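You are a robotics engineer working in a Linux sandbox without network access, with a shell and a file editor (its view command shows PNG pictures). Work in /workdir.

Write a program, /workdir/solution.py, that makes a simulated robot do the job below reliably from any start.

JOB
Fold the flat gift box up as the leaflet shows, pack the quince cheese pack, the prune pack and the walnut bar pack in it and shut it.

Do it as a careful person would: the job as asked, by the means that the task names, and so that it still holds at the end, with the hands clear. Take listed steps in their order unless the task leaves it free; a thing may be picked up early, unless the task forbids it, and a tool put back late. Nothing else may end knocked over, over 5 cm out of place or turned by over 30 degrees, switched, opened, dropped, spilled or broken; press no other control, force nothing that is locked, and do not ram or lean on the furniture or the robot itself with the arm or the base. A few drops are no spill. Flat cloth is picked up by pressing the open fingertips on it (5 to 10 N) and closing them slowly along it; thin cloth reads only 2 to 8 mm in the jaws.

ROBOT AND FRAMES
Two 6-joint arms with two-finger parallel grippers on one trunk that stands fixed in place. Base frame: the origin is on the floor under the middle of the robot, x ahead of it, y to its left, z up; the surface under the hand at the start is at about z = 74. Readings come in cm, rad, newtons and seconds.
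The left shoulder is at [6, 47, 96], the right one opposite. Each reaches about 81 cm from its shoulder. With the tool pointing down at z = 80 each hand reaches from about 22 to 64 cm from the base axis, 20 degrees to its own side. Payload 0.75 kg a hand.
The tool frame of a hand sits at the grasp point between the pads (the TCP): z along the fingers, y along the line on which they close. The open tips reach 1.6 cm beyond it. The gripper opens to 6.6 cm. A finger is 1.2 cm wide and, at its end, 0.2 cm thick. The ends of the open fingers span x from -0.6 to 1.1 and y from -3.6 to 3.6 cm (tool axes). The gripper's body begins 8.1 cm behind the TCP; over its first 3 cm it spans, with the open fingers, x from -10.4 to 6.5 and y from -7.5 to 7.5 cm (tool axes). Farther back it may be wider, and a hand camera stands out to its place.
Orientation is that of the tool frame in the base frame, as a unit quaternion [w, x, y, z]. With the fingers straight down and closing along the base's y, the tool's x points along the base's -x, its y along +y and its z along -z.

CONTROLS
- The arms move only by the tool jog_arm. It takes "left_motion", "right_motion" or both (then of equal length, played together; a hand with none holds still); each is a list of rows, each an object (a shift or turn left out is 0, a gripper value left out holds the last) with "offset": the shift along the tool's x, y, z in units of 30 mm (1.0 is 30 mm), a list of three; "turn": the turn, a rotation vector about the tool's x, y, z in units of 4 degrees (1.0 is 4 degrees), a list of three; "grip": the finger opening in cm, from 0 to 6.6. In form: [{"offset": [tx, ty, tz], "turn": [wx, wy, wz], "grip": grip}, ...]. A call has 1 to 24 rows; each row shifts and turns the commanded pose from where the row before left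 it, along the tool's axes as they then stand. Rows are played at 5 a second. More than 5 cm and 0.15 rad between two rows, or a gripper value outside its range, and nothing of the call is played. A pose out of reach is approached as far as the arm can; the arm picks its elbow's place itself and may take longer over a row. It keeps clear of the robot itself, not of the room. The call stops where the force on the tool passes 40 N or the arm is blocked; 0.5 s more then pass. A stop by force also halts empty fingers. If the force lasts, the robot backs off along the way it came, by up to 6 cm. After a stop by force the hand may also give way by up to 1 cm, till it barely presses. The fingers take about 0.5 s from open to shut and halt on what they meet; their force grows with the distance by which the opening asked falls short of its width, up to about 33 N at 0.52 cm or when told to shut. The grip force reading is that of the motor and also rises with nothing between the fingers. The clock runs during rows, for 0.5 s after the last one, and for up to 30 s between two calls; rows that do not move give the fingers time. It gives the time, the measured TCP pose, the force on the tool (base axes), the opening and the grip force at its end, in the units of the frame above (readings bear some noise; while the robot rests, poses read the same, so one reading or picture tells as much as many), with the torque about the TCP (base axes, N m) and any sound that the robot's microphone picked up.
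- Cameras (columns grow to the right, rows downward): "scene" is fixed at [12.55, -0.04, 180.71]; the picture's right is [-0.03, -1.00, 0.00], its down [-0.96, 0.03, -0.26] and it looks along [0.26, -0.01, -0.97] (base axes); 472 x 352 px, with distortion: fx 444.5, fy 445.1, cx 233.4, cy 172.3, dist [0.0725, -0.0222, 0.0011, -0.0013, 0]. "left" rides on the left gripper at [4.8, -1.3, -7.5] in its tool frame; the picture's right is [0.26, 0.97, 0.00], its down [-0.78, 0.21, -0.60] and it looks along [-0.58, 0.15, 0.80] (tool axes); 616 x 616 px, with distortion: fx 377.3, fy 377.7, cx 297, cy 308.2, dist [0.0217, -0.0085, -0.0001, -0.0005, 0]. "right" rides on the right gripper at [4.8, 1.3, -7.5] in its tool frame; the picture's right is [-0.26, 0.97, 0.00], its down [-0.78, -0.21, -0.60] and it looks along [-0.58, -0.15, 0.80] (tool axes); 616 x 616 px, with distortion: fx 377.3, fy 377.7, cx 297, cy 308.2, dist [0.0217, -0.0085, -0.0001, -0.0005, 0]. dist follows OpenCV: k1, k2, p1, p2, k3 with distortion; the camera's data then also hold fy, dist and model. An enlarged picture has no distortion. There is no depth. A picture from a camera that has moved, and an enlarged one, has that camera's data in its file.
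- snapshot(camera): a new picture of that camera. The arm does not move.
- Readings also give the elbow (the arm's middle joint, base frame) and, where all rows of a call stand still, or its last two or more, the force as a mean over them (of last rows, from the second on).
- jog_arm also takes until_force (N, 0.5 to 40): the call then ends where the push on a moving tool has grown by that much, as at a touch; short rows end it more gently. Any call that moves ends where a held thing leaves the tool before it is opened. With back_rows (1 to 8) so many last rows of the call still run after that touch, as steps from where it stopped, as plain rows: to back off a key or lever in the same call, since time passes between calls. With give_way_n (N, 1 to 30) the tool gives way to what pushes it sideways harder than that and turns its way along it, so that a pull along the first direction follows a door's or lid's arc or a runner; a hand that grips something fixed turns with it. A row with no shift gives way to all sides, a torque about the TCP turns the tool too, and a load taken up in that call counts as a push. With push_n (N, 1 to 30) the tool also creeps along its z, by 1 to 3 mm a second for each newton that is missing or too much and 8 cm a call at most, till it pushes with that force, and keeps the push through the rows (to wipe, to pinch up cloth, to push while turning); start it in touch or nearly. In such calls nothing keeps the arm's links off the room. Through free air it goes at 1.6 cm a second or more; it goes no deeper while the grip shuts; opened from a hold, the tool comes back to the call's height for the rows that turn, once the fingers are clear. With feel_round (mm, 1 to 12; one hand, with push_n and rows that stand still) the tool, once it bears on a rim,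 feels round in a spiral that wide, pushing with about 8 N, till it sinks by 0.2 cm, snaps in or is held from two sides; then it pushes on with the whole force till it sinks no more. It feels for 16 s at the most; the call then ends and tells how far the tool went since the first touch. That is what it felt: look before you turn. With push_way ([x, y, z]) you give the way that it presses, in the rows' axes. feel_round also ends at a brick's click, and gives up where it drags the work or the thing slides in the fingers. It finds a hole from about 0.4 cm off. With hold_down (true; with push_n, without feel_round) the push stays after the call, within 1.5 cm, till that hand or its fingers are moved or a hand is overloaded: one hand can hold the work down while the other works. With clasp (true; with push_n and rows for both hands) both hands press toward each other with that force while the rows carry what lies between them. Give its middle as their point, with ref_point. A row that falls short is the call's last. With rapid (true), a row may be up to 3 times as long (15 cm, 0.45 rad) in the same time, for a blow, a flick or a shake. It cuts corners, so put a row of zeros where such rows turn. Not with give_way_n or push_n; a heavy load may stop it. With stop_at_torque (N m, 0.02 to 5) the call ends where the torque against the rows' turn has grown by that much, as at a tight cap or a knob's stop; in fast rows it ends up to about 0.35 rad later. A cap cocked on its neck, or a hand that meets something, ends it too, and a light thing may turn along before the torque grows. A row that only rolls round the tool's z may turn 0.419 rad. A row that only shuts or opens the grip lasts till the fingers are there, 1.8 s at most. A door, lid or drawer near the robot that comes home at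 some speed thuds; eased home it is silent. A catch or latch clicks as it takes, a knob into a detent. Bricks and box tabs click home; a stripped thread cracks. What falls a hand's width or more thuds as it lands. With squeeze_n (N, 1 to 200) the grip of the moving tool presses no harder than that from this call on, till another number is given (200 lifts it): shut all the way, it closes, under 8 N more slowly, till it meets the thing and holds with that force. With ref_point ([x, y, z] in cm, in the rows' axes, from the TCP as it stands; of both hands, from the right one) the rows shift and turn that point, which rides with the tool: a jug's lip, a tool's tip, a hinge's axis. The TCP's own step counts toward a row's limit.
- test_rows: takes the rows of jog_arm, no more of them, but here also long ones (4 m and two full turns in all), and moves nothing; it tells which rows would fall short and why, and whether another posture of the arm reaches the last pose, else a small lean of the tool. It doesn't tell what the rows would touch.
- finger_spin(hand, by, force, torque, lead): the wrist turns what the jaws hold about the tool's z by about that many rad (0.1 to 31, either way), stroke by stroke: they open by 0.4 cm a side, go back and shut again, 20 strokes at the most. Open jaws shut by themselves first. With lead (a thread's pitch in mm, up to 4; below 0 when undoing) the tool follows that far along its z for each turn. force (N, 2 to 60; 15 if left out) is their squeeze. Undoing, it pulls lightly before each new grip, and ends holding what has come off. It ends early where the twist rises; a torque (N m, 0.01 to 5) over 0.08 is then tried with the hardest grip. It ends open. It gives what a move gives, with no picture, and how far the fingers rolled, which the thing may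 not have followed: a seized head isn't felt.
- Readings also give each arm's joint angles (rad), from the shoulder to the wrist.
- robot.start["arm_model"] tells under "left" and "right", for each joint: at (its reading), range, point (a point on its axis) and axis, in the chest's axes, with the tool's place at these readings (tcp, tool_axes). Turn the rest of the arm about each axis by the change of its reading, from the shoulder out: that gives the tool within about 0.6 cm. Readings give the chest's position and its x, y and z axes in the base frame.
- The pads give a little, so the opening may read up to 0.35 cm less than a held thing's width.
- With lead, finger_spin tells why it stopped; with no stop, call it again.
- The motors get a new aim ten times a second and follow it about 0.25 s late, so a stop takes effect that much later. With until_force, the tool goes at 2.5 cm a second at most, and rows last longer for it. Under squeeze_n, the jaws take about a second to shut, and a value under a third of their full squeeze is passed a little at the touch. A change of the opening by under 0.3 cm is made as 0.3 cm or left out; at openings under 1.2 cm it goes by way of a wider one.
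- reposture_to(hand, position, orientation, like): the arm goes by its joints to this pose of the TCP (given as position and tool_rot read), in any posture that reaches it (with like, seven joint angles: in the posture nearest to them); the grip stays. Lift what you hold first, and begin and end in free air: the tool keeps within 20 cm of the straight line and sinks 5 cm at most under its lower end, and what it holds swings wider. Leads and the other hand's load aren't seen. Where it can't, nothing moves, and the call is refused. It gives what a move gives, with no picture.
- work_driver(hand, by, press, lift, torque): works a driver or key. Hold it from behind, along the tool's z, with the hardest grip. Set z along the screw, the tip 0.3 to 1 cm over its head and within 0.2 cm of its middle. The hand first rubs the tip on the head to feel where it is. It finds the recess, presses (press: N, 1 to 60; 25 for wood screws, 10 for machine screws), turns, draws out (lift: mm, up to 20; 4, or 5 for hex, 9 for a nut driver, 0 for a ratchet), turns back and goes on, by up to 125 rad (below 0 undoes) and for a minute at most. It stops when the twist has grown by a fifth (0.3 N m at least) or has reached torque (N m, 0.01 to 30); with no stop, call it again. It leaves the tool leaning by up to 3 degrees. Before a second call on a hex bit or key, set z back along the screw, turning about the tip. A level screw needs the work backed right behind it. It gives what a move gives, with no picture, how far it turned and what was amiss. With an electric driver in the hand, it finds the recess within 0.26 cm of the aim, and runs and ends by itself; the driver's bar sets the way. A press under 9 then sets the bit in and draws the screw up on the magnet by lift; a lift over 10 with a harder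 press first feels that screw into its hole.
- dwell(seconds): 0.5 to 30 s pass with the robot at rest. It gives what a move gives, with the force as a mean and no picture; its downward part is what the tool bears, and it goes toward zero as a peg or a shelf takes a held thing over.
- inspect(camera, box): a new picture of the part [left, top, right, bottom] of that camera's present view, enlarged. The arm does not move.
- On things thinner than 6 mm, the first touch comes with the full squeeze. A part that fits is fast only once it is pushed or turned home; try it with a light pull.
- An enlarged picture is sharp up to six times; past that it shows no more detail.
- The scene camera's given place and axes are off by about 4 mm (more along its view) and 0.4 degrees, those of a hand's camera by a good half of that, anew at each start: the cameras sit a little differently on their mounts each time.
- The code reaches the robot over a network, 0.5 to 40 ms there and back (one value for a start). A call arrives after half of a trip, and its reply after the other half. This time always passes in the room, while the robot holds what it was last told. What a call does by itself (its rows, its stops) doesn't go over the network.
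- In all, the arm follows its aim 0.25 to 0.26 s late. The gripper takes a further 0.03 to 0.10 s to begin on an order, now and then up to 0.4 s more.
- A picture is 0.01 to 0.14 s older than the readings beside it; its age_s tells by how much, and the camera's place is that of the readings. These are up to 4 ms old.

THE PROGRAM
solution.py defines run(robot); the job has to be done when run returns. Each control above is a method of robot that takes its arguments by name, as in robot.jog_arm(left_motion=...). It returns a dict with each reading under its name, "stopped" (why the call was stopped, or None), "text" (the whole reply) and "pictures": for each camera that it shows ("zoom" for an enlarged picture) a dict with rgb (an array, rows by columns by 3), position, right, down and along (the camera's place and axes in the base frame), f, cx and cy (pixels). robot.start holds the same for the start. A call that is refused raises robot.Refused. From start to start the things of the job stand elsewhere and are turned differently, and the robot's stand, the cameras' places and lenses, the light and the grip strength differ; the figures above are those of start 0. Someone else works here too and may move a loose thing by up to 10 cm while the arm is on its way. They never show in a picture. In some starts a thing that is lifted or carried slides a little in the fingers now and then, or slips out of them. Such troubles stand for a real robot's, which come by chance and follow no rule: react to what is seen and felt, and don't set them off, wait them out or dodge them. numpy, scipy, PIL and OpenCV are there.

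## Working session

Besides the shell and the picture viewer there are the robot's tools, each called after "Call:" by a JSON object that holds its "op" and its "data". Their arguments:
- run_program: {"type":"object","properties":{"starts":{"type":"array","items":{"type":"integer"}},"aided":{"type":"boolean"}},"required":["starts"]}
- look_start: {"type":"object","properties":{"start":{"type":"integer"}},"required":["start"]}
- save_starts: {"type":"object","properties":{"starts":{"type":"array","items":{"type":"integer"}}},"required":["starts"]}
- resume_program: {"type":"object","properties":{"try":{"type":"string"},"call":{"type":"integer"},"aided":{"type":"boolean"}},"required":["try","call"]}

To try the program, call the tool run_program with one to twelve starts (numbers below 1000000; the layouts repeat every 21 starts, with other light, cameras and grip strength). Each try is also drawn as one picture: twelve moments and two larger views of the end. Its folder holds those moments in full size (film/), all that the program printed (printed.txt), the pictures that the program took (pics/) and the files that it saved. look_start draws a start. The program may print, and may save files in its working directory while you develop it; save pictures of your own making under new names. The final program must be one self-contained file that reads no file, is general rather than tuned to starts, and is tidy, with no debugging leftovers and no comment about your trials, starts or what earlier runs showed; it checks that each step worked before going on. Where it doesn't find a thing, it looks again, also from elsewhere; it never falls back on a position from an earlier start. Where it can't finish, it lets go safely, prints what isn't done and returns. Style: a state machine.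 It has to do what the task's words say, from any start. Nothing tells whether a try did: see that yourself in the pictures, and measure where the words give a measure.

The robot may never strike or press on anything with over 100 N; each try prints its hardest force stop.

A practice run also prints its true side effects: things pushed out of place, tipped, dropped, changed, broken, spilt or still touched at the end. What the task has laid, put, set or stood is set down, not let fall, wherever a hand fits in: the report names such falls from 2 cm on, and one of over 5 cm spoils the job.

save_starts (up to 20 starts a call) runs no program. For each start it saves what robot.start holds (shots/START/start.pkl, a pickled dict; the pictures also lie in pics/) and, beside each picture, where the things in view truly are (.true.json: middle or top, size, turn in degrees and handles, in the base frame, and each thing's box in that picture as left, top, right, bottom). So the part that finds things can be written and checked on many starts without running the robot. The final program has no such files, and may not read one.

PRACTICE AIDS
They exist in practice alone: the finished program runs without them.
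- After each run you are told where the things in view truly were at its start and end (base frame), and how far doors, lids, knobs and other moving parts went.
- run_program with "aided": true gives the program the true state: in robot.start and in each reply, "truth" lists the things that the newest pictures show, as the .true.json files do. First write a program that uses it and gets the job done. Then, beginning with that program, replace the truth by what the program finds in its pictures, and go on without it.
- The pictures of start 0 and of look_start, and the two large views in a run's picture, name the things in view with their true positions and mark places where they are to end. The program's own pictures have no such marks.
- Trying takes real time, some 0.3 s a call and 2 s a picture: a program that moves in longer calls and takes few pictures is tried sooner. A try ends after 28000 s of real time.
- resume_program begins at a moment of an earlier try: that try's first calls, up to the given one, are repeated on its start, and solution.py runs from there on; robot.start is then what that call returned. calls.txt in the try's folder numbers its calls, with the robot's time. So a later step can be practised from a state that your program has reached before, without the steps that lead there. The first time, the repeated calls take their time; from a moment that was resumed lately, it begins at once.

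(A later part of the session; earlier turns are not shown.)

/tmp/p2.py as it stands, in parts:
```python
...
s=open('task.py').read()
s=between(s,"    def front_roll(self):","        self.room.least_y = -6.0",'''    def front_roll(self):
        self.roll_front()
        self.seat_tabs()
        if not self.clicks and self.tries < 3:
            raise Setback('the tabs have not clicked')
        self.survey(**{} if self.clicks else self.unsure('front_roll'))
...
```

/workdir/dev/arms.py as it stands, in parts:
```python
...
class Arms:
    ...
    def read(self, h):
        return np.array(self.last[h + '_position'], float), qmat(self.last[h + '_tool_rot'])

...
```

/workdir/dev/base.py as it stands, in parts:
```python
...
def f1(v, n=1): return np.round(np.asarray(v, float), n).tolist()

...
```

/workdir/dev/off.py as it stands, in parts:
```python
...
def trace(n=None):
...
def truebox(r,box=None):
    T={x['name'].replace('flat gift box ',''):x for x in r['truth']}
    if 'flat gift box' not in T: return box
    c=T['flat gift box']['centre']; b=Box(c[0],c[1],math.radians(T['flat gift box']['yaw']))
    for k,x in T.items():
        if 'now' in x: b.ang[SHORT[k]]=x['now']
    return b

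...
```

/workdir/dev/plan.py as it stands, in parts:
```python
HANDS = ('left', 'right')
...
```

```bash
cd /workdir/dev; for k in 4 7 9 11; do echo "--- $k"; grep -hE "^T " ../runs/047_start$k/log.txt | cut -c3-150; done; grep -hE "^\[[0-9]+\] (in|  [0-9])" ../runs/047_start9/log.txt ../runs/047_start4/log.txt | cut -c1-120
```

```text
--- 4
far lean 10 flip -1 tilt 5 push 8.5+0 down -3: 1.4 e0=[-0.2,0.4,0.2] F0=[14.0,-3.0,3.0] e=[-1.5,0.2,-0.8] F=[19.0,-9.0,-6.0] 
far lean 10 flip -1 tilt 5 push 8.5+0 down -3: 3.0 e0=[-1.0,-0.1,0.1] F0=[15.0,-6.0,5.0] e=[-1.4,0.2,-0.8] F=[20.0,-9.0,-7.0] box=33.4,7.6,1
far lean 10 flip -1 tilt 5 push 5+0 down -3: 2.9 e0=[-0.8,0.1,0.1] F0=[6.0,1.0,4.0] e=[-1.5,-0.3,-0.8] F=[7.0,-2.0,-7.0] box=33.2,7.6,2
far lean 10 flip -1 tilt 5 push 8.5+0 down 0: 2.9 e0=[-1.5,-0.7,0.1] F0=[14.0,-8.0,-1.0] e=[-1.8,-0.3,-0.7] F=[16.0,-8.0,-6.0] box=32.8,7.7,3
far lean 10 flip -1 tilt 5 push 5+5 down -3: 1.9 e0=[-0.6,0.0,0.1] F0=[9.0,-2.0,2.0] e=[-2.4,-0.5,-0.9] F=[17.0,-10.0,-6.0] box=32.2,7.9,4
far lean 10 flip -1 tilt 5 push 8.5+0 down -7: 3.0 e0=[-0.6,0.0,0.1] F0=[18.0,-7.0,7.0] e=[-2.4,-0.9,-0.8] F=[17.0,-12.0,-6.0] 
far lean 4 flip -1 tilt 0 push 8.5+0 down -3: 1.1 e0=[-1.4,-0.1,0.1] F0=[8.0,1.0,6.0] e=[-2.4,-0.7,-0.8] F=[17.0,-12.0,-7.0] box=32.1,7.9,5
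far lean 10 flip -1 tilt -5 push 8.5+0 down -3: 0.0 e0=[-0.6,0.1,0.8] F0=[13.0,-2.0,9.0] e=[-2.3,-0.7,-0.5] F=[12.0,-7.0,-1.0] 
far lean 0 flip -1 tilt 0 push 8.5+0 down -3: 1.0 e0=[-1.2,-0.2,0.1] F0=[13.0,-7.0,6.0] e=[-2.3,-0.7,-0.8] F=[16.0,-13.0,-7.0] 
far lean 20 flip -1 tilt 10 push 8.5+0 down -3: 1.1 e0=[-0.8,0.2,0.1] F0=[17.0,-6.0,4.0] e=[-2.4,-0.5,-0.7] F=[16.0,-8.0,-6.0] 
front lean 0 flip -1 tilt 25 push 8.5+0 down -3: 2.1/6.3/6.2 e0=[0.2,-0.3,-0.1] F0=[-7.0,-20.0,11.0] e=[0.6,-0.3,-0.2] F=[-0.0,-15.0,-6.0] 
front lean 0 flip -1 tilt 25 push 8.5+0 down -3: 2.9/7.0/6.6 e0=[0.2,-0.0,-0.1] F0=[-6.0,-17.0,10.0] e=[0.4,-0.1,-0.2] F=[0.0,-14.0,-6.0] 
front lean 0 flip -1 tilt 25 push 5+0 down -3: 4.5/4.9/4.5 e0=[0.0,-0.5,-0.0] F0=[-7.0,-14.0,8.0] e=[0.3,-0.1,-0.2] F=[1.0,-8.0,-5.0] box=32.4,7.7,5
front lean 0 flip -1 tilt 25 push 8.5+0 down 0: 3.3/5.7/5.3 e0=[-0.0,0.0,-0.1] F0=[-7.0,-19.0,6.0] e=[0.2,-0.1,-0.2] F=[-1.0,-13.0,-7.0] box=32.5,7.
front lean 0 flip -1 tilt 25 push 5+5 down -3: 3.0/6.7/6.4 e0=[-0.0,-0.6,-0.1] F0=[-6.0,-15.0,16.0] e=[0.4,0.1,-0.1] F=[-1.0,-13.0,-7.0] box=32.6,8.
front 0 -1 25 SETBACK stopped in row 1 (right hand): the force on the tool passed 
front lean 0 flip -1 tilt 5 push 8.5+0 down -3: 0.1/0.7/0.9 e0=[-0.6,3.0,1.2] F0=[-4.0,-5.0,2.0] e=[-0.3,3.2,1.5] F=[1.0,-1.0,-6.0] box=32.5,7.6,7
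front lean 0 flip -1 tilt 15 push 8.5+0 down -3: 0.0/0.7/0.9 e0=[-0.3,2.3,1.1] F0=[-6.0,-7.0,2.0] e=[-0.1,2.8,1.7] F=[1.0,-1.0,-7.0] box=32.6,7.6,7
front lean 0 flip -1 tilt 35 push 8.5+0 down -3: -0.0/0.7/0.8 e0=[-0.8,2.0,1.0] F0=[-5.0,-5.0,4.0] e=[-0.5,2.4,1.8] F=[0.0,-0.0,-7.0] box=32.7,7.5,7
front lean 10 flip -1 tilt 15 push 8.5+0 down -3: 0.1/0.7/0.8 e0=[-0.7,2.6,1.1] F0=[-6.0,-8.0,3.0] e=[-0.4,3.0,1.6] F=[2.0,-0.0,-7.0] box=32.8,7.2,7
--- 7
far lean 10 flip -1 tilt 5 push 8.5+0 down -3: 9.5 e0=[-0.2,0.4,-0.2] F0=[21.0,-8.0,-2.0] e=[-0.3,0.8,-0.4] F=[20.0,-5.0,-7.0] 
far lean 10 flip -1 tilt 5 push 8.5+0 down -3: 10.3 e0=[-0.1,0.6,-0.2] F0=[21.0,-6.0,-4.0] e=[-0.1,0.8,-0.3] F=[24.0,-9.0,-7.0] box=33.5,8.3,1
far lean 10 flip -1 tilt 5 push 5+0 down -3: 11.5 e0=[0.0,0.4,-0.2] F0=[20.0,-10.0,-4.0] e=[-0.0,0.5,-0.3] F=[17.0,-6.0,-8.0] box=33.4,8.4,1
far lean 10 flip -1 tilt 5 push 8.5+0 down 0: 10.9 e0=[-0.1,0.4,0.0] F0=[23.0,-9.0,-5.0] e=[-0.2,0.6,-0.3] F=[23.0,-7.0,-7.0] box=33.1,8.7,3
far lean 10 flip -1 tilt 5 push 5+5 down -3: 7.5 e0=[-0.0,0.3,-0.2] F0=[16.0,-6.0,-4.0] e=[-0.5,1.0,-0.6] F=[21.0,-5.0,-7.0] box=32.4,8.9,6
far lean 10 flip -1 tilt 5 push 8.5+0 down -7: -0.0 e0=[-0.1,0.5,-0.2] F0=[22.0,-9.0,2.0] e=[-3.6,-0.8,-1.0] F=[10.0,-9.0,-6.0] box=32.0,9.0,8
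far lean 4 flip -1 tilt 0 push 8.5+0 down -3: -0.0 e0=[-0.1,0.4,-0.0] F0=[21.0,-7.0,-0.0] e=[-3.6,-0.9,-1.0] F=[9.0,-10.0,-6.0] box=32.0,9.1,9
far lean 10 flip -1 tilt -5 push 8.5+0 down -3: 0.0 e0=[-0.9,-0.1,0.5] F0=[8.0,-0.0,8.0] e=[-2.9,-0.5,-0.8] F=[10.0,-7.0,-4.0] 
far lean 0 flip -1 tilt 0 push 8.5+0 down -3: 1.0 e0=[-0.1,0.5,-0.0] F0=[22.0,-8.0,-2.0] e=[-4.0,-1.2,-1.0] F=[10.0,-12.0,-7.0] box=31.8,9.1,10
far lean 20 flip -1 tilt 10 push 8.5+0 down -3: 9.2 e0=[-0.1,0.6,-0.2] F0=[17.0,-2.0,-1.0] e=[-0.2,0.9,-0.5] F=[21.0,-3.0,-8.0] box=31.6,9.3,11
front lean 0 flip -1 tilt 25 push 8.5+0 down -3: 6.8/4.7/4.1 e0=[0.1,-0.0,-0.1] F0=[-3.0,-15.0,7.0] e=[-0.0,1.1,0.4] F=[1.0,-6.0,-6.0] 
front lean 0 flip -1 tilt 25 push 8.5+0 down -3: 10.7/7.5/6.7 e0=[-0.0,0.1,-0.1] F0=[-4.0,-15.0,9.0] e=[-0.1,1.2,0.4] F=[2.0,-5.0,-8.0] box=31.2,10.
front lean 0 flip -1 tilt 25 push 5+0 down -3: 6.9/5.0/4.4 e0=[0.2,-0.0,-0.1] F0=[-3.0,-12.0,10.0] e=[0.3,0.1,0.1] F=[1.0,-7.0,-6.0] box=31.1,11.2,1
front lean 0 flip -1 tilt 25 push 8.5+0 down 0: 4.6/5.5/5.0 e0=[0.0,0.1,-0.1] F0=[-4.0,-15.0,5.0] e=[0.2,0.3,0.1] F=[1.0,-10.0,-6.0] box=31.1,11.6,1
front lean 0 flip -1 tilt 25 push 5+5 down -3: 12.7/8.1/7.2 e0=[0.1,-0.0,-0.1] F0=[-4.0,-10.0,5.0] e=[-0.5,1.8,0.4] F=[2.0,-4.0,-7.0] box=30.9,12.2,
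front lean 0 flip -1 tilt 25 push 8.5+0 down -7: 12.4/7.8/6.9 e0=[0.0,-0.2,-0.1] F0=[-3.0,-18.0,19.0] e=[-0.2,1.3,0.4] F=[1.0,-3.0,-6.0] box=30.8,12
front lean 0 flip -1 tilt 5 push 8.5+0 down -3: 6.1/4.9/4.3 e0=[-0.0,0.4,-0.1] F0=[-5.0,-21.0,9.0] e=[0.1,1.1,0.1] F=[2.0,-8.0,-6.0] box=30.6,14.1,1
front lean 0 flip -1 tilt 15 push 8.5+0 down -3: 6.0/5.6/5.0 e0=[-0.1,0.3,-0.1] F0=[-2.0,-17.0,9.0] e=[0.2,0.8,0.2] F=[2.0,-8.0,-5.0] box=30.4,15.0,
front lean 0 flip -1 tilt 35 push 8.5+0 down -3: 6.2/5.7/5.1 e0=[0.0,0.2,-0.1] F0=[-3.0,-14.0,6.0] e=[0.0,0.4,0.3] F=[2.0,-8.0,-6.0] box=30.2,15.6,1
front lean 10 flip -1 tilt 15 push 8.5+0 down -3: 0.1/-0.1/0.1 e0=[0.0,0.3,-0.1] F0=[-2.0,-15.0,8.0] e=[-1.3,3.0,0.6] F=[0.0,-1.0,-6.0] box=30.2,15.
--- 9
far lean 10 flip -1 tilt 5 push 8.5+0 down -3: -0.0 e0=[-0.3,0.3,-0.1] F0=[18.0,-6.0,-2.0] e=[-3.1,-1.1,-0.9] F=[11.0,-10.0,-4.0] 
far lean 10 flip -1 tilt 5 push 8.5+0 down -3: 5.9 e0=[-0.2,0.4,-0.1] F0=[20.0,-8.0,-2.0] e=[-0.3,0.8,-0.5] F=[21.0,-7.0,-7.0] box=34.0,8.1,1
far lean 10 flip -1 tilt 5 push 5+0 down -3: 6.6 e0=[-0.2,0.2,-0.1] F0=[18.0,-10.0,-1.0] e=[-0.2,0.4,-0.4] F=[18.0,-9.0,-7.0] box=33.9,8.1,2 tilt 1
far lean 10 flip -1 tilt 5 push 8.5+0 down 0: -0.0 e0=[-0.3,0.3,-0.1] F0=[19.0,-6.0,-5.0] e=[-3.4,-1.0,-0.8] F=[11.0,-9.0,-5.0] box=33.6,8.5,5
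far lean 10 flip -1 tilt 5 push 5+5 down -3: -0.0 e0=[-0.1,0.2,-0.1] F0=[18.0,-8.0,-4.0] e=[-3.6,-0.8,-0.8] F=[6.0,-3.0,-2.0] box=33.0,8.7,8
far lean 10 flip -1 tilt 5 push 8.5+0 down -7: 5.0 e0=[-0.2,0.5,-0.1] F0=[12.0,1.0,5.0] e=[-0.4,0.9,-0.6] F=[19.0,-4.0,-7.0] box=32.7,8.9,10
far lean 4 flip -1 tilt 0 push 8.5+0 down -3: 1.0 e0=[-0.3,0.3,0.1] F0=[20.0,-6.0,2.0] e=[-3.8,-1.1,-0.8] F=[7.0,-7.0,-4.0] box=32.5,9.0,11
far lean 10 flip -1 tilt -5 push 8.5+0 down -3: 1.0 e0=[-0.6,0.1,0.7] F0=[9.0,0.0,10.0] e=[-2.5,-0.4,-0.6] F=[8.0,-6.0,-2.0] box=32.5,8.9,11
far lean 0 flip -1 tilt 0 push 8.5+0 down -3: 4.3 e0=[-0.3,0.2,0.1] F0=[12.0,2.0,-2.0] e=[-0.4,0.6,-0.6] F=[17.0,-6.0,-7.0] box=32.3,9.0,12
far lean 20 flip -1 tilt 10 push 8.5+0 down -3: 7.1 e0=[-0.4,0.4,-0.1] F0=[10.0,3.0,-0.0] e=[-0.4,0.7,-0.5] F=[18.0,-3.0,-8.0] box=32.1,9.1,13
front lean 0 flip -1 tilt 25 push 8.5+0 down -3: 2.8/6.1/5.7 e0=[-0.2,-0.1,0.1] F0=[-8.0,-21.0,14.0] e=[0.3,0.1,0.1] F=[2.0,-13.0,-6.0] 
front lean 0 flip -1 tilt 25 push 8.5+0 down -3: 11.1/9.4/8.6 e0=[-0.1,0.1,0.2] F0=[-2.0,-15.0,10.0] e=[-0.2,1.4,0.5] F=[2.0,-6.0,-5.0] box=32.1,9.2
front lean 0 flip -1 tilt 25 push 5+0 down -3: 6.9/5.7/5.1 e0=[-0.1,-0.0,0.1] F0=[-4.0,-12.0,13.0] e=[0.1,0.2,0.2] F=[4.0,-4.0,-7.0] box=32.0,9.3,14
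front lean 0 flip -1 tilt 25 push 8.5+0 down 0: 11.8/8.7/7.9 e0=[-0.2,0.1,0.2] F0=[-5.0,-19.0,7.0] e=[-0.5,1.5,0.4] F=[2.0,-6.0,-5.0] box=32.0,9.7,1
front lean 0 flip -1 tilt 25 push 5+5 down -3: 14.9/9.8/8.8 e0=[-0.2,0.1,0.2] F0=[-4.0,-12.0,10.0] e=[-0.7,2.2,0.5] F=[1.0,-6.0,-6.0] box=31.9,9.7,1
front lean 0 flip -1 tilt 25 push 8.5+0 down -7: 14.5/9.4/8.5 e0=[-0.1,-0.1,0.2] F0=[-3.0,-17.0,17.0] e=[-0.6,1.8,0.4] F=[1.0,-4.0,-6.0] box=32.0,9.
front lean 0 flip -1 tilt 5 push 8.5+0 down -3: 4.6/6.5/6.0 e0=[-0.3,0.4,0.1] F0=[-4.0,-19.0,10.0] e=[0.0,0.4,-0.1] F=[3.0,-12.0,-6.0] box=32.0,9.9,
front lean 0 flip -1 tilt 15 push 8.5+0 down -3: 4.1/6.0/5.6 e0=[-0.2,0.3,0.1] F0=[-1.0,-15.0,11.0] e=[-0.0,0.2,-0.2] F=[1.0,-13.0,-4.0] 
front lean 0 flip -1 tilt 35 push 8.5+0 down -3: 15.4/8.1/7.1 e0=[-0.3,0.9,0.2] F0=[-4.0,-10.0,4.0] e=[-1.0,2.3,0.5] F=[3.0,-2.0,-7.0] box=31.9,10.2
front lean 10 flip -1 tilt 15 push 8.5+0 down -3: 5.8/6.9/6.4 e0=[-0.1,0.6,0.0] F0=[-3.0,-18.0,7.0] e=[0.1,0.6,0.0] F=[2.0,-11.0,-5.0] box=31.8,10.3
--- 11
far lean 10 flip -1 tilt 5 push 8.5+0 down -3: 2.3 e0=[-0.5,0.2,-0.0] F0=[17.0,-6.0,1.0] e=[-1.2,0.4,-0.9] F=[18.0,-8.0,-8.0] 
far lean 10 flip -1 tilt 5 push 8.5+0 down -3: 3.3 e0=[-0.2,0.2,-0.0] F0=[17.0,-6.0,1.0] e=[-1.1,0.7,-0.9] F=[18.0,-8.0,-8.0] box=32.0,8.0,-1
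far lean 10 flip -1 tilt 5 push 5+0 down -3: 7.0 e0=[-0.2,0.3,-0.0] F0=[18.0,-10.0,-1.0] e=[-0.3,0.5,-0.6] F=[16.0,-8.0,-9.0] box=31.6,8.1,-1
far lean 10 flip -1 tilt 5 push 8.5+0 down 0: -0.0 e0=[-0.5,0.3,-0.0] F0=[16.0,-5.0,-2.0] e=[-3.1,-0.9,-0.8] F=[10.0,-10.0,-5.0] box=30.7,8.2,2
far lean 10 flip -1 tilt 5 push 5+5 down -3: 0.7 e0=[-0.1,0.3,-0.0] F0=[14.0,-5.0,-1.0] e=[-1.6,0.6,-0.9] F=[12.0,-1.0,-5.0] box=29.0,8.3,4
far lean 10 flip -1 tilt 5 push 8.5+0 down -7: -0.0 e0=[-0.6,0.4,-0.0] F0=[14.0,-4.0,9.0] e=[-2.5,-0.3,-0.8] F=[8.0,-7.0,-4.0] box=29.0,8.3,4
far 4 -1 0 SETBACK left hand out of reach, approached as far as the arm can: ro
far 10 -1 -5 SETBACK left hand out of reach, approached as far as the arm can: ro
far 0 -1 0 SETBACK left hand out of reach, approached as far as the arm can: ro
far lean 20 flip -1 tilt 10 push 8.5+0 down -3: 0.0 e0=[-3.1,-0.9,0.3] F0=[10.0,-4.0,3.0] e=[-4.9,-1.3,-0.4] F=[8.0,-7.0,-7.0] box=28.6,8.1,4
front lean 0 flip -1 tilt 25 push 8.5+0 down -3: 2.6/5.5/5.1 e0=[0.1,-0.2,0.2] F0=[-11.0,-27.0,18.0] e=[0.5,0.1,0.1] F=[-1.0,-13.0,-6.0] 
front 0 -1 25 SETBACK stopped in row 1 (right hand): the force on the tool passed 
front lean 0 flip -1 tilt 25 push 5+0 down -3: 10.8/8.1/7.2 e0=[0.2,-0.1,0.3] F0=[-4.0,-12.0,4.0] e=[0.6,0.7,1.2] F=[0.0,-7.0,-7.0] box=29.4,9.0,5
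front lean 0 flip -1 tilt 25 push 8.5+0 down 0: 0.0/0.6/0.8 e0=[-0.1,1.9,1.4] F0=[-2.0,-4.0,2.0] e=[-0.1,2.2,1.7] F=[-0.0,-1.0,-7.0] box=29.8,8.7,5
front lean 0 flip -1 tilt 25 push 5+5 down -3: 0.0/0.1/0.2 e0=[0.1,-0.1,0.3] F0=[-6.0,-14.0,4.0] e=[-0.5,2.7,1.8] F=[-1.0,-1.0,-7.0] box=30.0,10.0,6
front lean 0 flip -1 tilt 25 push 8.5+0 down -7: 5.0/10.1/9.5 e0=[0.1,-0.2,0.2] F0=[-6.0,-20.0,12.0] e=[0.9,0.6,1.3] F=[0.0,-12.0,-5.0] box=30.0,11.
front lean 0 flip -1 tilt 5 push 8.5+0 down -3: 3.8/9.3/8.9 e0=[0.4,0.2,0.3] F0=[-5.0,-22.0,5.0] e=[0.9,0.9,1.0] F=[2.0,-9.0,-4.0] box=30.0,12.1,10
front lean 0 flip -1 tilt 15 push 8.5+0 down -3: 0.1/-0.1/0.1 e0=[-0.5,2.5,1.2] F0=[-4.0,-6.0,2.0] e=[-0.4,2.9,1.7] F=[-1.0,-1.0,-7.0] box=30.1,12.0
front lean 0 flip -1 tilt 35 push 8.5+0 down -3: 0.3/0.6/0.8 e0=[0.1,0.0,0.4] F0=[-5.0,-15.0,4.0] e=[-0.7,2.4,1.8] F=[0.0,-1.0,-7.0] box=30.1,12.6,1
front lean 10 flip -1 tilt 15 push 8.5+0 down -3: 0.0/0.2/0.3 e0=[0.2,0.2,0.3] F0=[-8.0,-21.0,2.0] e=[-0.7,3.2,1.5] F=[-1.0,-1.0,-6.0] box=30.0,13.1
[100] in l:[13.4,0.3,0.0] e=[-0.3,0.3,-0.1] F=[18,-6,-2] g=6.6  box=34.5,7.7,-1
[102]   0.0 0.3 l:[13.4,0.4,0.1] e=[-0.4,0.4,-0.0] F=[20,-8,-4] g=6.6  
[103]   0.5 0.3 l:[13.3,0.4,0.1] e=[-0.4,0.4,-0.1] F=[20,-9,-4] g=6.6  
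[104]   1.5 0.4 l:[13.2,0.6,0.0] e=[-0.5,0.6,-0.2] F=[11,1,-4] g=6.6  box=34.3,7.8,-1
[105]   2.8 0.4 l:[13.2,0.7,0.1] e=[-0.5,0.7,-0.3] F=[12,0,-5] g=6.6  
[106]   4.4 0.5 l:[13.2,0.7,0.1] e=[-0.5,0.7,-0.4] F=[16,-4,-5] g=6.6  box=34.3,7.8,0
[107]   6.1 0.6 l:[13.1,0.7,0.1] e=[-0.6,0.7,-0.5] F=[12,-1,-5] g=6.6 far=1 box=34.2,7.9,0
[108]   8.0 0.6 l:[13.1,0.7,0.2] e=[-0.6,0.7,-0.6] F=[14,-2,-5] g=6.6  
[109]   10.1 -0.0 l:[10.7,-1.0,0.4] e=[-3.0,-1.0,-0.6] F=[7,-7,-4] g=6.6 far=0 
[110]   12.3 -0.0 l:[10.5,-1.1,0.3] e=[-3.1,-1.1,-0.9] F=[11,-10,-4] g=6.6  
[187] in r:[-0.2,-19.8,0.2] e=[-0.2,-0.1,0.1] F=[-8,-21,14] g=6.6  box=32.1,8.6,13
[189]   0.0 -0.0/0.0/-0.0 r:[-0.1,-19.8,0.2] e=[-0.1,-0.0,0.1] F=[-8,-21,9] g=6.6  box=32.1,8.7,13
[190]   0.5 -0.0/0.0/-0.0 r:[-0.0,-19.7,0.2] e=[-0.0,-0.0,0.1] F=[-5,-18,3] g=6.6  
[191]   1.5 0.0/0.1/0.0 r:[0.1,-19.7,0.2] e=[0.1,0.0,0.0] F=[1,-13,-1] g=6.6  box=32.2,8.8,14
[192]   2.8 0.4/0.1/0.0 r:[0.1,-19.7,0.3] e=[0.1,-0.0,-0.0] F=[-1,-14,-4] g=6.6  
[193]   4.4 0.8/0.1/0.0 r:[0.1,-19.7,0.4] e=[0.1,-0.0,-0.1] F=[2,-12,-8] g=6.6 front=1 
[194]   6.1 1.6/0.1/0.1 r:[0.2,-19.7,0.5] e=[0.2,0.0,-0.0] F=[10,-7,-6] g=6.6 front=2 
[195]   8.0 2.0/0.9/0.6 r:[0.2,-19.6,0.7] e=[0.2,0.0,-0.0] F=[6,-8,-7] g=6.6 inner=1 top=1 box=32.2,8.9,14
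[196]   10.1 2.0/1.9/1.7 r:[0.3,-19.6,0.9] e=[0.3,0.1,0.0] F=[7,-8,-8] g=6.6 inner=2 top=2 
[197]   12.3 2.0/3.0/2.7 r:[0.3,-19.6,1.1] e=[0.3,0.0,0.0] F=[4,-10,-7] g=6.6 inner=3 top=3 
[198]   14.7 2.0/4.2/3.9 r:[0.3,-19.5,1.3] e=[0.3,0.0,0.0] F=[3,-10,-7] g=6.6 inner=4 top=4 
[199]   17.2 2.5/4.9/4.6 r:[0.3,-19.5,1.5] e=[0.3,-0.0,0.1] F=[2,-12,-6] g=6.6 inner=5 top=5 
[200]   19.8 2.8/6.1/5.7 r:[0.3,-19.4,1.8] e=[0.3,0.1,0.1] F=[2,-13,-6] g=6.6 front=3 inner=6 top=6 box=32.2,9.0,14
[101] in l:[13.5,0.4,0.3] e=[-0.2,0.4,0.2] F=[14,-3,3] g=6.59  box=34.7,7.6,0
[103]   0.0 0.2 l:[13.3,0.3,0.2] e=[-0.4,0.3,0.1] F=[18,-7,0] g=6.59  box=34.5,7.6,0
[104]   0.5 0.2 l:[13.3,0.3,0.2] e=[-0.4,0.3,0.1] F=[18,-6,-1] g=6.59  box=34.4,7.6,0
[105]   1.5 0.2 l:[13.1,0.5,0.3] e=[-0.7,0.5,0.0] F=[10,1,-2] g=6.59  box=34.2,7.6,1
[106]   2.8 0.2 l:[12.9,0.4,0.3] e=[-0.8,0.4,-0.1] F=[8,2,-2] g=6.59  box=34.0,7.6,1
[107]   4.4 0.1 l:[12.7,0.3,0.2] e=[-1.0,0.3,-0.2] F=[14,-4,-3] g=6.59  box=33.8,7.6,0
[108]   6.1 0.1 l:[12.5,0.2,0.2] e=[-1.2,0.2,-0.4] F=[12,-2,-2] g=6.59  box=33.7,7.6,0
[109]   8.0 0.1 l:[12.4,0.2,0.3] e=[-1.3,0.2,-0.6] F=[15,-5,-5] g=6.59  box=33.5,7.5,0
[110]   10.1 0.2 l:[12.2,0.2,0.3] e=[-1.4,0.2,-0.7] F=[19,-9,-6] g=6.59  box=33.4,7.5,0
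[111]   12.3 1.4 l:[12.1,0.2,0.4] e=[-1.5,0.2,-0.8] F=[19,-9,-6] g=6.59 far=1 box=33.3,7.5,0
[188] in r:[0.2,-20.0,-0.0] e=[0.2,-0.3,-0.1] F=[-7,-20,11] g=6.59  box=32.1,7.5,4
[190]   0.0 0.1/-0.0/-0.0 r:[0.2,-20.0,-0.0] e=[0.2,-0.3,-0.1] F=[-7,-20,7] g=6.59  
[191]   0.5 0.1/-0.0/-0.0 r:[0.2,-20.0,-0.0] e=[0.2,-0.3,-0.1] F=[-8,-21,4] g=6.59  
[192]   1.5 0.1/-0.0/-0.0 r:[0.2,-20.0,0.0] e=[0.2,-0.3,-0.2] F=[-7,-19,0] g=6.59  box=32.2,7.5,4
[193]   2.8 0.4/0.0/0.0 r:[0.3,-20.0,0.1] e=[0.3,-0.3,-0.2] F=[-3,-17,-4] g=6.59  
[194]   4.4 0.5/0.0/0.0 r:[0.3,-20.0,0.1] e=[0.3,-0.3,-0.3] F=[0,-14,-6] g=6.61  
[195]   6.1 0.6/0.0/0.0 r:[0.3,-20.0,0.1] e=[0.3,-0.3,-0.4] F=[1,-13,-7] g=6.61 front=1 
[196]   8.0 1.8/0.0/0.0 r:[0.4,-20.0,0.3] e=[0.4,-0.3,-0.4] F=[2,-13,-8] g=6.61 front=2 
[197]   10.1 2.1/0.6/0.3 r:[0.4,-20.0,0.4] e=[0.4,-0.3,-0.4] F=[-1,-15,-8] g=6.59 top=1 
[198]   12.3 2.1/2.6/2.4 r:[0.5,-19.9,0.8] e=[0.5,-0.3,-0.3] F=[1,-14,-7] g=6.59 inner=2 top=3 box=32.2,7.6,4
[199]   14.7 2.1/3.6/3.3 r:[0.5,-19.9,1.0] e=[0.5,-0.3,-0.3] F=[1,-16,-7] g=6.59 inner=3 top=4 
[200]   17.2 2.1/4.6/4.5 r:[0.5,-19.9,1.2] e=[0.5,-0.3,-0.3] F=[0,-14,-6] g=6.59 inner=4 top=5 box=32.3,7.6,4
[201]   19.8 2.1/6.3/6.2 r:[0.6,-19.8,1.5] e=[0.6,-0.3,-0.2] F=[0,-15,-6] g=6.59 inner=6 top=6 box=32.3,7.6,5
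```

```bash
cd /workdir/dev; cat > /tmp/tr.py <<'E'
exec(open('/workdir/dev/off.py').read())
def tr(run,a,b,hs=HANDS):
    T=trace(run)
    for t in T[a:b+1]:
        r=t[2]; s=f'{t[0]} {t[4][:4]}'
        for h in hs: s+=f" {h[0]} {f1(r[h+'_position'],2)} cmd{f1(t[1][h][0]-np.array(r[h+'_position']),1)} F{[round(v) for v in r[h+'_force']]} a{f1(t[3][h][2],0)}"
        bx=[x for x in r.get('truth') or [] if x['name']=='flat gift box']
        print(s.replace(', ',',').replace('.0,',',').replace('.0]',']'),bx and bx[0]['centre'][:2])
E
python3 -c "
exec(open('/tmp/tr.py').read()); tr('047_start4',90,111); tr('047_start9',92,110)"
```

```text
90 jog_ l [30.41,39.61,102.16] cmd[0.2,-0,0.8] F[1,-2,-4] a[0,0,0] r [25.19,-43.85,104.51] cmd[9.7,47.6,-19.7] F[6,2,4] a[0,0,0] [34.8, 6.9]
91 jog_ l [30.41,39.61,102.17] cmd[0.2,-0,0.8] F[1,-2,-4] a[0,0,0] r [23.59,-44.78,104.44] cmd[1.4,0.6,0.4] F[5,0,4] a[0,0,0] [34.8, 6.9]
92 insp l [30.41,39.61,102.17] cmd[0.2,-0,0.8] F[1,-2,-4] a[0,0,0] r [23.59,-44.78,104.44] cmd[-0.2,-0.3,0.2] F[5,0,4] a[0,0,0] [34.8, 6.9]
93 jog_ l [30.43,39.65,102.25] cmd[0.1,-0,0.7] F[1,-2,-2] a[0,0,0] r [30.15,3.78,82.06] cmd[-6.8,-48.8,22.6] F[-6,-10,2] a[0,0,0] [34.8, 6.9]
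94 snap l [30.43,39.65,102.25] cmd[0.1,-0,0.7] F[1,-2,-2] a[0,0,0] r [30.15,3.78,82.06] cmd[0.4,0.9,1.3] F[-6,-10,2] a[0,0,0] [34.8, 6.9]
95 jog_ l [30.44,39.65,102.27] cmd[0.1,-0,0.7] F[1,-2,-2] a[0,0,0] r [30.14,3.71,76.94] cmd[0.4,1,6.4] F[-4,-10,3] a[0,0,0] [34.8, 6.9]
96 jog_ l [30.44,39.65,102.27] cmd[0.1,-0,0.7] F[2,-2,-2] a[0,0,0] r [30.19,3.91,76.21] cmd[0.4,0.5,2] F[-5,-10,15] a[0,0,-4] [34.9, 7.2]
97 jog_ l [45.77,6.84,78.98] cmd[-15.2,32.8,24] F[-12,10,3] a[0,0,0] r [30.25,4.05,76.2] cmd[0.1,-0.2,-0.3] F[-5,-10,14] a[0,0,-4] [35.0, 7.3]
98 snap l [45.77,6.84,78.98] cmd[0.7,-0.8,1.1] F[-12,10,3] a[0,0,0] r [30.25,4.05,76.2] cmd[0.1,-0.2,-0.3] F[-5,-10,14] a[0,0,-4] [35.0, 7.3]
99 jog_ l [45.83,6.83,76.08] cmd[0.6,-0.8,4] F[-6,6,10] a[0,0,-3] r [30.26,4.06,76.2] cmd[0.1,-0.2,-0.3] F[-5,-10,14] a[0,0,-4] [35.0, 7.3]
100 jog_ l [45.49,7,76.09] cmd[0.2,-0.4,-0.2] F[19,-10,0] a[-5,0,-3] r [30.37,4.2,76.22] cmd[-0,-0.3,-0.3] F[-5,-1,9] a[4,-0,-4] [34.9, 7.5]
101 jog_ l [45.24,7.19,76.18] cmd[-1.7,-1.5,0.6] F[14,-3,3] a[-8,0,-3] r [30.42,4.24,76.29] cmd[1.3,-0.6,-0] F[-10,-5,8] a[6,-0,-4] [34.7, 7.6]
102 snap l [45.24,7.19,76.18] cmd[-3.3,-2,0.2] F[14,-3,3] a[-8,0,-3] r [30.42,4.24,76.29] cmd[2.5,-0.9,0.2] F[-10,-5,8] a[6,-0,-4] [34.7, 7.6]
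103 jog_ l [45.07,7.15,76.17] cmd[-3.1,-2,0.2] F[18,-7,0] a[-8,0,0] r [30.68,4.17,76.27] cmd[2.2,-0.9,0.2] F[-8,-4,10] a[6,-0,-4] [34.5, 7.6]
104 jog_ l [45.02,7.14,76.17] cmd[-2.7,-2.4,1] F[18,-6,-1] a[-9,0,0] r [30.94,4.06,76.26] cmd[2,-0.8,0.3] F[-8,-4,8] a[6,-0,-4] [34.4, 7.6]
105 jog_ l [44.82,7.26,76.22] cmd[-2.6,-2.5,1] F[10,1,-2] a[-9,0,0] r [30.99,4.04,76.26] cmd[1.9,-0.7,0.3] F[-7,-4,8] a[6,-0,-4] [34.2, 7.6]
106 jog_ l [44.65,7.23,76.23] cmd[-2.4,-2.4,1.1] F[8,2,-2] a[-9,0,0] r [31.04,4.04,76.26] cmd[1.9,-0.7,0.3] F[-8,-5,9] a[6,-0,-4] [34.0, 7.6]
107 jog_ l [44.43,7.1,76.22] cmd[-2.2,-2.2,1.2] F[14,-4,-3] a[-9,0,0] r [31.07,4.03,76.26] cmd[1.8,-0.7,0.3] F[-6,-4,8] a[6,-0,-4] [33.8, 7.6]
108 jog_ l [44.28,7.02,76.23] cmd[-2.1,-2.2,1.3] F[12,-2,-2] a[-9,0,0] r [31.09,4.03,76.26] cmd[1.8,-0.7,0.3] F[-7,-4,7] a[6,-0,-4] [33.7, 7.6]
109 jog_ l [44.16,7,76.25] cmd[-2,-2.1,1.5] F[15,-5,-5] a[-9,0,0] r [31.08,4.02,76.26] cmd[1.8,-0.7,0.3] F[-7,-3,8] a[6,-0,-4] [33.5, 7.5]
110 jog_ l [44.02,6.96,76.26] cmd[-1.9,-2.1,1.6] F[19,-9,-6] a[-9,0,0] r [31.09,4.01,76.25] cmd[1.8,-0.7,0.3] F[-7,-3,7] a[6,-0,-4] [33.4, 7.5]
111 jog_ l [43.91,7,76.38] cmd[-1.8,-2.1,1.7] F[19,-9,-6] a[-9,0,0] r [31.1,4.01,76.25] cmd[1.9,-0.7,0.3] F[-8,-4,8] a[7,-0,-4] [33.3, 7.5]
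92 snap l [30.32,40.17,102.34] cmd[0.5,0.1,0.8] F[1,-2,-2] a[0,0,0] r [30.3,4.76,82.16] cmd[0.2,0.8,1.1] F[-5,-11,2] a[0,0,0] [34.6, 7.5]
93 jog_ l [30.32,40.17,102.36] cmd[0.5,0.1,0.7] F[0,-1,-3] a[0,0,0] r [30.34,4.84,77.42] cmd[0.2,0.7,5.8] F[2,1,4] a[0,0,0] [34.6, 7.5]
94 jog_ l [30.33,40.17,102.37] cmd[0.5,0.1,0.7] F[1,0,-3] a[0,0,0] r [30.22,4.65,76.24] cmd[0.2,0.5,1.8] F[-4,-6,14] a[0,0,-4] [34.7, 7.5]
95 jog_ l [30.33,40.17,102.37] cmd[0.5,0.1,0.7] F[1,-3,-2] a[0,0,0] r [30.22,4.64,76.22] cmd[-0,-0,-0.5] F[-3,-6,17] a[0,0,-7] [34.7, 7.5]
96 jog_ l [45.74,6.77,78.72] cmd[-14.9,33.5,24.4] F[-11,10,3] a[0,0,0] r [30.23,4.64,76.22] cmd[-0.3,-0.5,-1.2] F[-2,-6,17] a[0,0,-7] [34.7, 7.5]
97 snap l [45.74,6.77,78.72] cmd[0.5,-0.6,1.2] F[-11,10,3] a[0,0,0] r [30.23,4.64,76.22] cmd[-0.3,-0.5,-1.2] F[-2,-6,17] a[0,0,-7] [34.7, 7.5]
98 jog_ l [45.54,6.97,75.71] cmd[0.7,-0.8,4.2] F[0,0,10] a[0,0,-3] r [30.24,4.64,76.22] cmd[-0.3,-0.5,-1.2] F[-2,-4,17] a[0,0,-7] [34.7, 7.5]
99 jog_ l [44.88,7.06,75.74] cmd[0.5,-0.4,0] F[19,-10,-1] a[-5,0,-3] r [30.26,4.67,76.24] cmd[-0.3,-0.6,-1.3] F[-6,-7,17] a[4,-0,-7] [34.7, 7.6]
100 jog_ l [44.77,7.26,75.8] cmd[-1.6,-1.4,0.8] F[18,-6,-2] a[-8,0,-3] r [30.31,4.77,76.25] cmd[1.1,-1,-1] F[-9,-4,16] a[6,-0,-7] [34.5, 7.7]
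101 snap l [44.77,7.26,75.8] cmd[-3.1,-1.8,0.4] F[18,-6,-2] a[-8,0,-3] r [30.31,4.77,76.25] cmd[2.3,-1.3,-0.8] F[-9,-4,16] a[6,-0,-7] [34.5, 7.7]
102 jog_ l [44.72,7.36,75.82] cmd[-3.1,-1.9,0.4] F[20,-8,-4] a[-8,0,0] r [30.32,4.78,76.23] cmd[2.3,-1.4,-0.7] F[-9,-4,14] a[6,-0,-7] [34.5, 7.7]
103 jog_ l [44.71,7.36,75.82] cmd[-2.7,-2.3,1.1] F[20,-9,-4] a[-8,0,0] r [30.32,4.79,76.23] cmd[2.3,-1.4,-0.7] F[-10,-5,15] a[6,-0,-7] [34.5, 7.7]
104 jog_ l [44.61,7.55,75.84] cmd[-2.7,-2.5,1.2] F[11,1,-4] a[-8,0,0] r [30.33,4.81,76.24] cmd[2.3,-1.4,-0.7] F[-9,-4,15] a[6,-0,-7] [34.3, 7.8]
105 jog_ l [44.6,7.58,75.86] cmd[-2.7,-2.4,1.2] F[12,0,-5] a[-9,0,0] r [30.33,4.82,76.24] cmd[2.3,-1.4,-0.7] F[-9,-5,14] a[6,-0,-7] [34.3, 7.8]
106 jog_ l [44.57,7.6,75.87] cmd[-2.7,-2.5,1.3] F[16,-4,-5] a[-9,0,0] r [30.33,4.82,76.24] cmd[2.3,-1.4,-0.7] F[-9,-4,14] a[6,-0,-7] [34.3, 7.8]
107 jog_ l [44.47,7.64,75.92] cmd[-2.6,-2.5,1.4] F[12,-1,-5] a[-9,0,0] r [30.33,4.82,76.26] cmd[2.3,-1.4,-0.8] F[-8,-3,14] a[6,-0,-7] [34.2, 7.9]
108 jog_ l [44.48,7.67,76.03] cmd[-2.6,-2.5,1.5] F[14,-2,-5] a[-9,0,0] r [30.33,4.83,76.25] cmd[2.3,-1.4,-0.8] F[-10,-7,15] a[6,-0,-7] [34.2, 7.9]
109 jog_ l [42.1,6.12,76.22] cmd[-0.3,-1,1.5] F[7,-7,-4] a[-9,0,0] r [30.45,4.83,76.24] cmd[2.2,-1.4,-0.7] F[-10,-5,14] a[6,-0,-7] [34.2, 7.9]
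110 jog_ l [41.93,6.04,76.2] cmd[-0.1,-0.9,1.7] F[11,-10,-4] a[-9,0,0] r [30.47,4.82,76.24] cmd[2.2,-1.4,-0.7] F[-10,-5,14] a[7,-0,-7] [34.2, 7.9]
```

```bash
cd /workdir/dev; ls -la; wc -l base.py kin.py model.py see.py plan.py arms.py job.py task.py dbg.py; cat mk; cat e1.py
```

```text
total 176
drwxr-xr-x 3 agent agent  4096 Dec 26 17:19 .
drwxr-xr-x 8 agent agent  4096 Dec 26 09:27 ..
-rw-r--r-- 1 agent agent  9095 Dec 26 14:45 arms.py
-rw-r--r-- 1 agent agent  1852 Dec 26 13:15 base.py
-rw-r--r-- 1 agent agent  5979 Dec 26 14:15 dbg.py
-rw-r--r-- 1 agent agent   166 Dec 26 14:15 e1.py
-rw-r--r-- 1 agent agent  2832 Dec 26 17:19 e2.py
-rw-r--r-- 1 agent agent 52422 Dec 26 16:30 job.py
-rw-r--r-- 1 agent agent  2820 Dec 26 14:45 kin.py
-rwxr-xr-x 1 agent agent   129 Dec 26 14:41 l
-rwxr-xr-x 1 agent agent   789 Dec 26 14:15 mk
-rw-r--r-- 1 agent agent  2260 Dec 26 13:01 model.py
-rw-r--r-- 1 agent agent  3340 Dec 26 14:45 off.py
drwxr-xr-x 2 agent agent  4096 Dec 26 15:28 old
-rw-r--r-- 1 agent agent  6620 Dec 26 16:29 plan.py
-rwxr-xr-x 1 agent agent  1266 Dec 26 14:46 s
-rw-r--r-- 1 agent agent 23897 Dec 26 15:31 see.py
-rw-r--r-- 1 agent agent  8604 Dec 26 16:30 task.py
-rwxr-xr-x 1 agent agent   559 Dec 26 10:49 tt
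-rwxr-xr-x 1 agent agent   748 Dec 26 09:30 v
-rw-r--r-- 1 agent agent   531 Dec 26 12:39 x.py
    39 base.py
    45 kin.py
    37 model.py
   397 see.py
   142 plan.py
   197 arms.py
   963 job.py
   217 task.py
    76 dbg.py
  2113 total
#!/usr/bin/env python3
import sys,glob,base64,pickle,py_compile,os
os.chdir('/workdir/dev'); a=sys.argv[1:]
src='\n\n'.join(open(f).read() for f in ['base.py','kin.py','model.py','see.py','plan.py','arms.py','job.py','task.py','dbg.py']+[x for x in a if x.endswith('.py')])
rest=[x for x in a if not x.endswith('.py')]
if rest:
    f=sorted(glob.glob(f'/workdir/runs/{rest[0].zfill(3)}*/ck_{rest[1]}.pkl'))[-1]; raw=open(f,'rb').read()
    src+=f'\nRESUME=({rest[1]!r},{base64.b64encode(raw)!r})\n'; print('resume',f.split('/')[-2],'call',pickle.loads(raw)['n'])
src+='''
_run=run
def run(robot):
    import traceback
    try: _run(robot)
    except Exception: log(traceback.format_exc()[-700:])
'''
open('../solution.py','w').write(src); py_compile.compile('../solution.py',doraise=True)
def run(robot):
    b = Dbg(robot)
    b.work(re.sub(r'\d+$', '', b.resumed) if b.resumed else 'orient')
    log('END', b.angs(True), 'real=%d' % (time.time() - T0))
```

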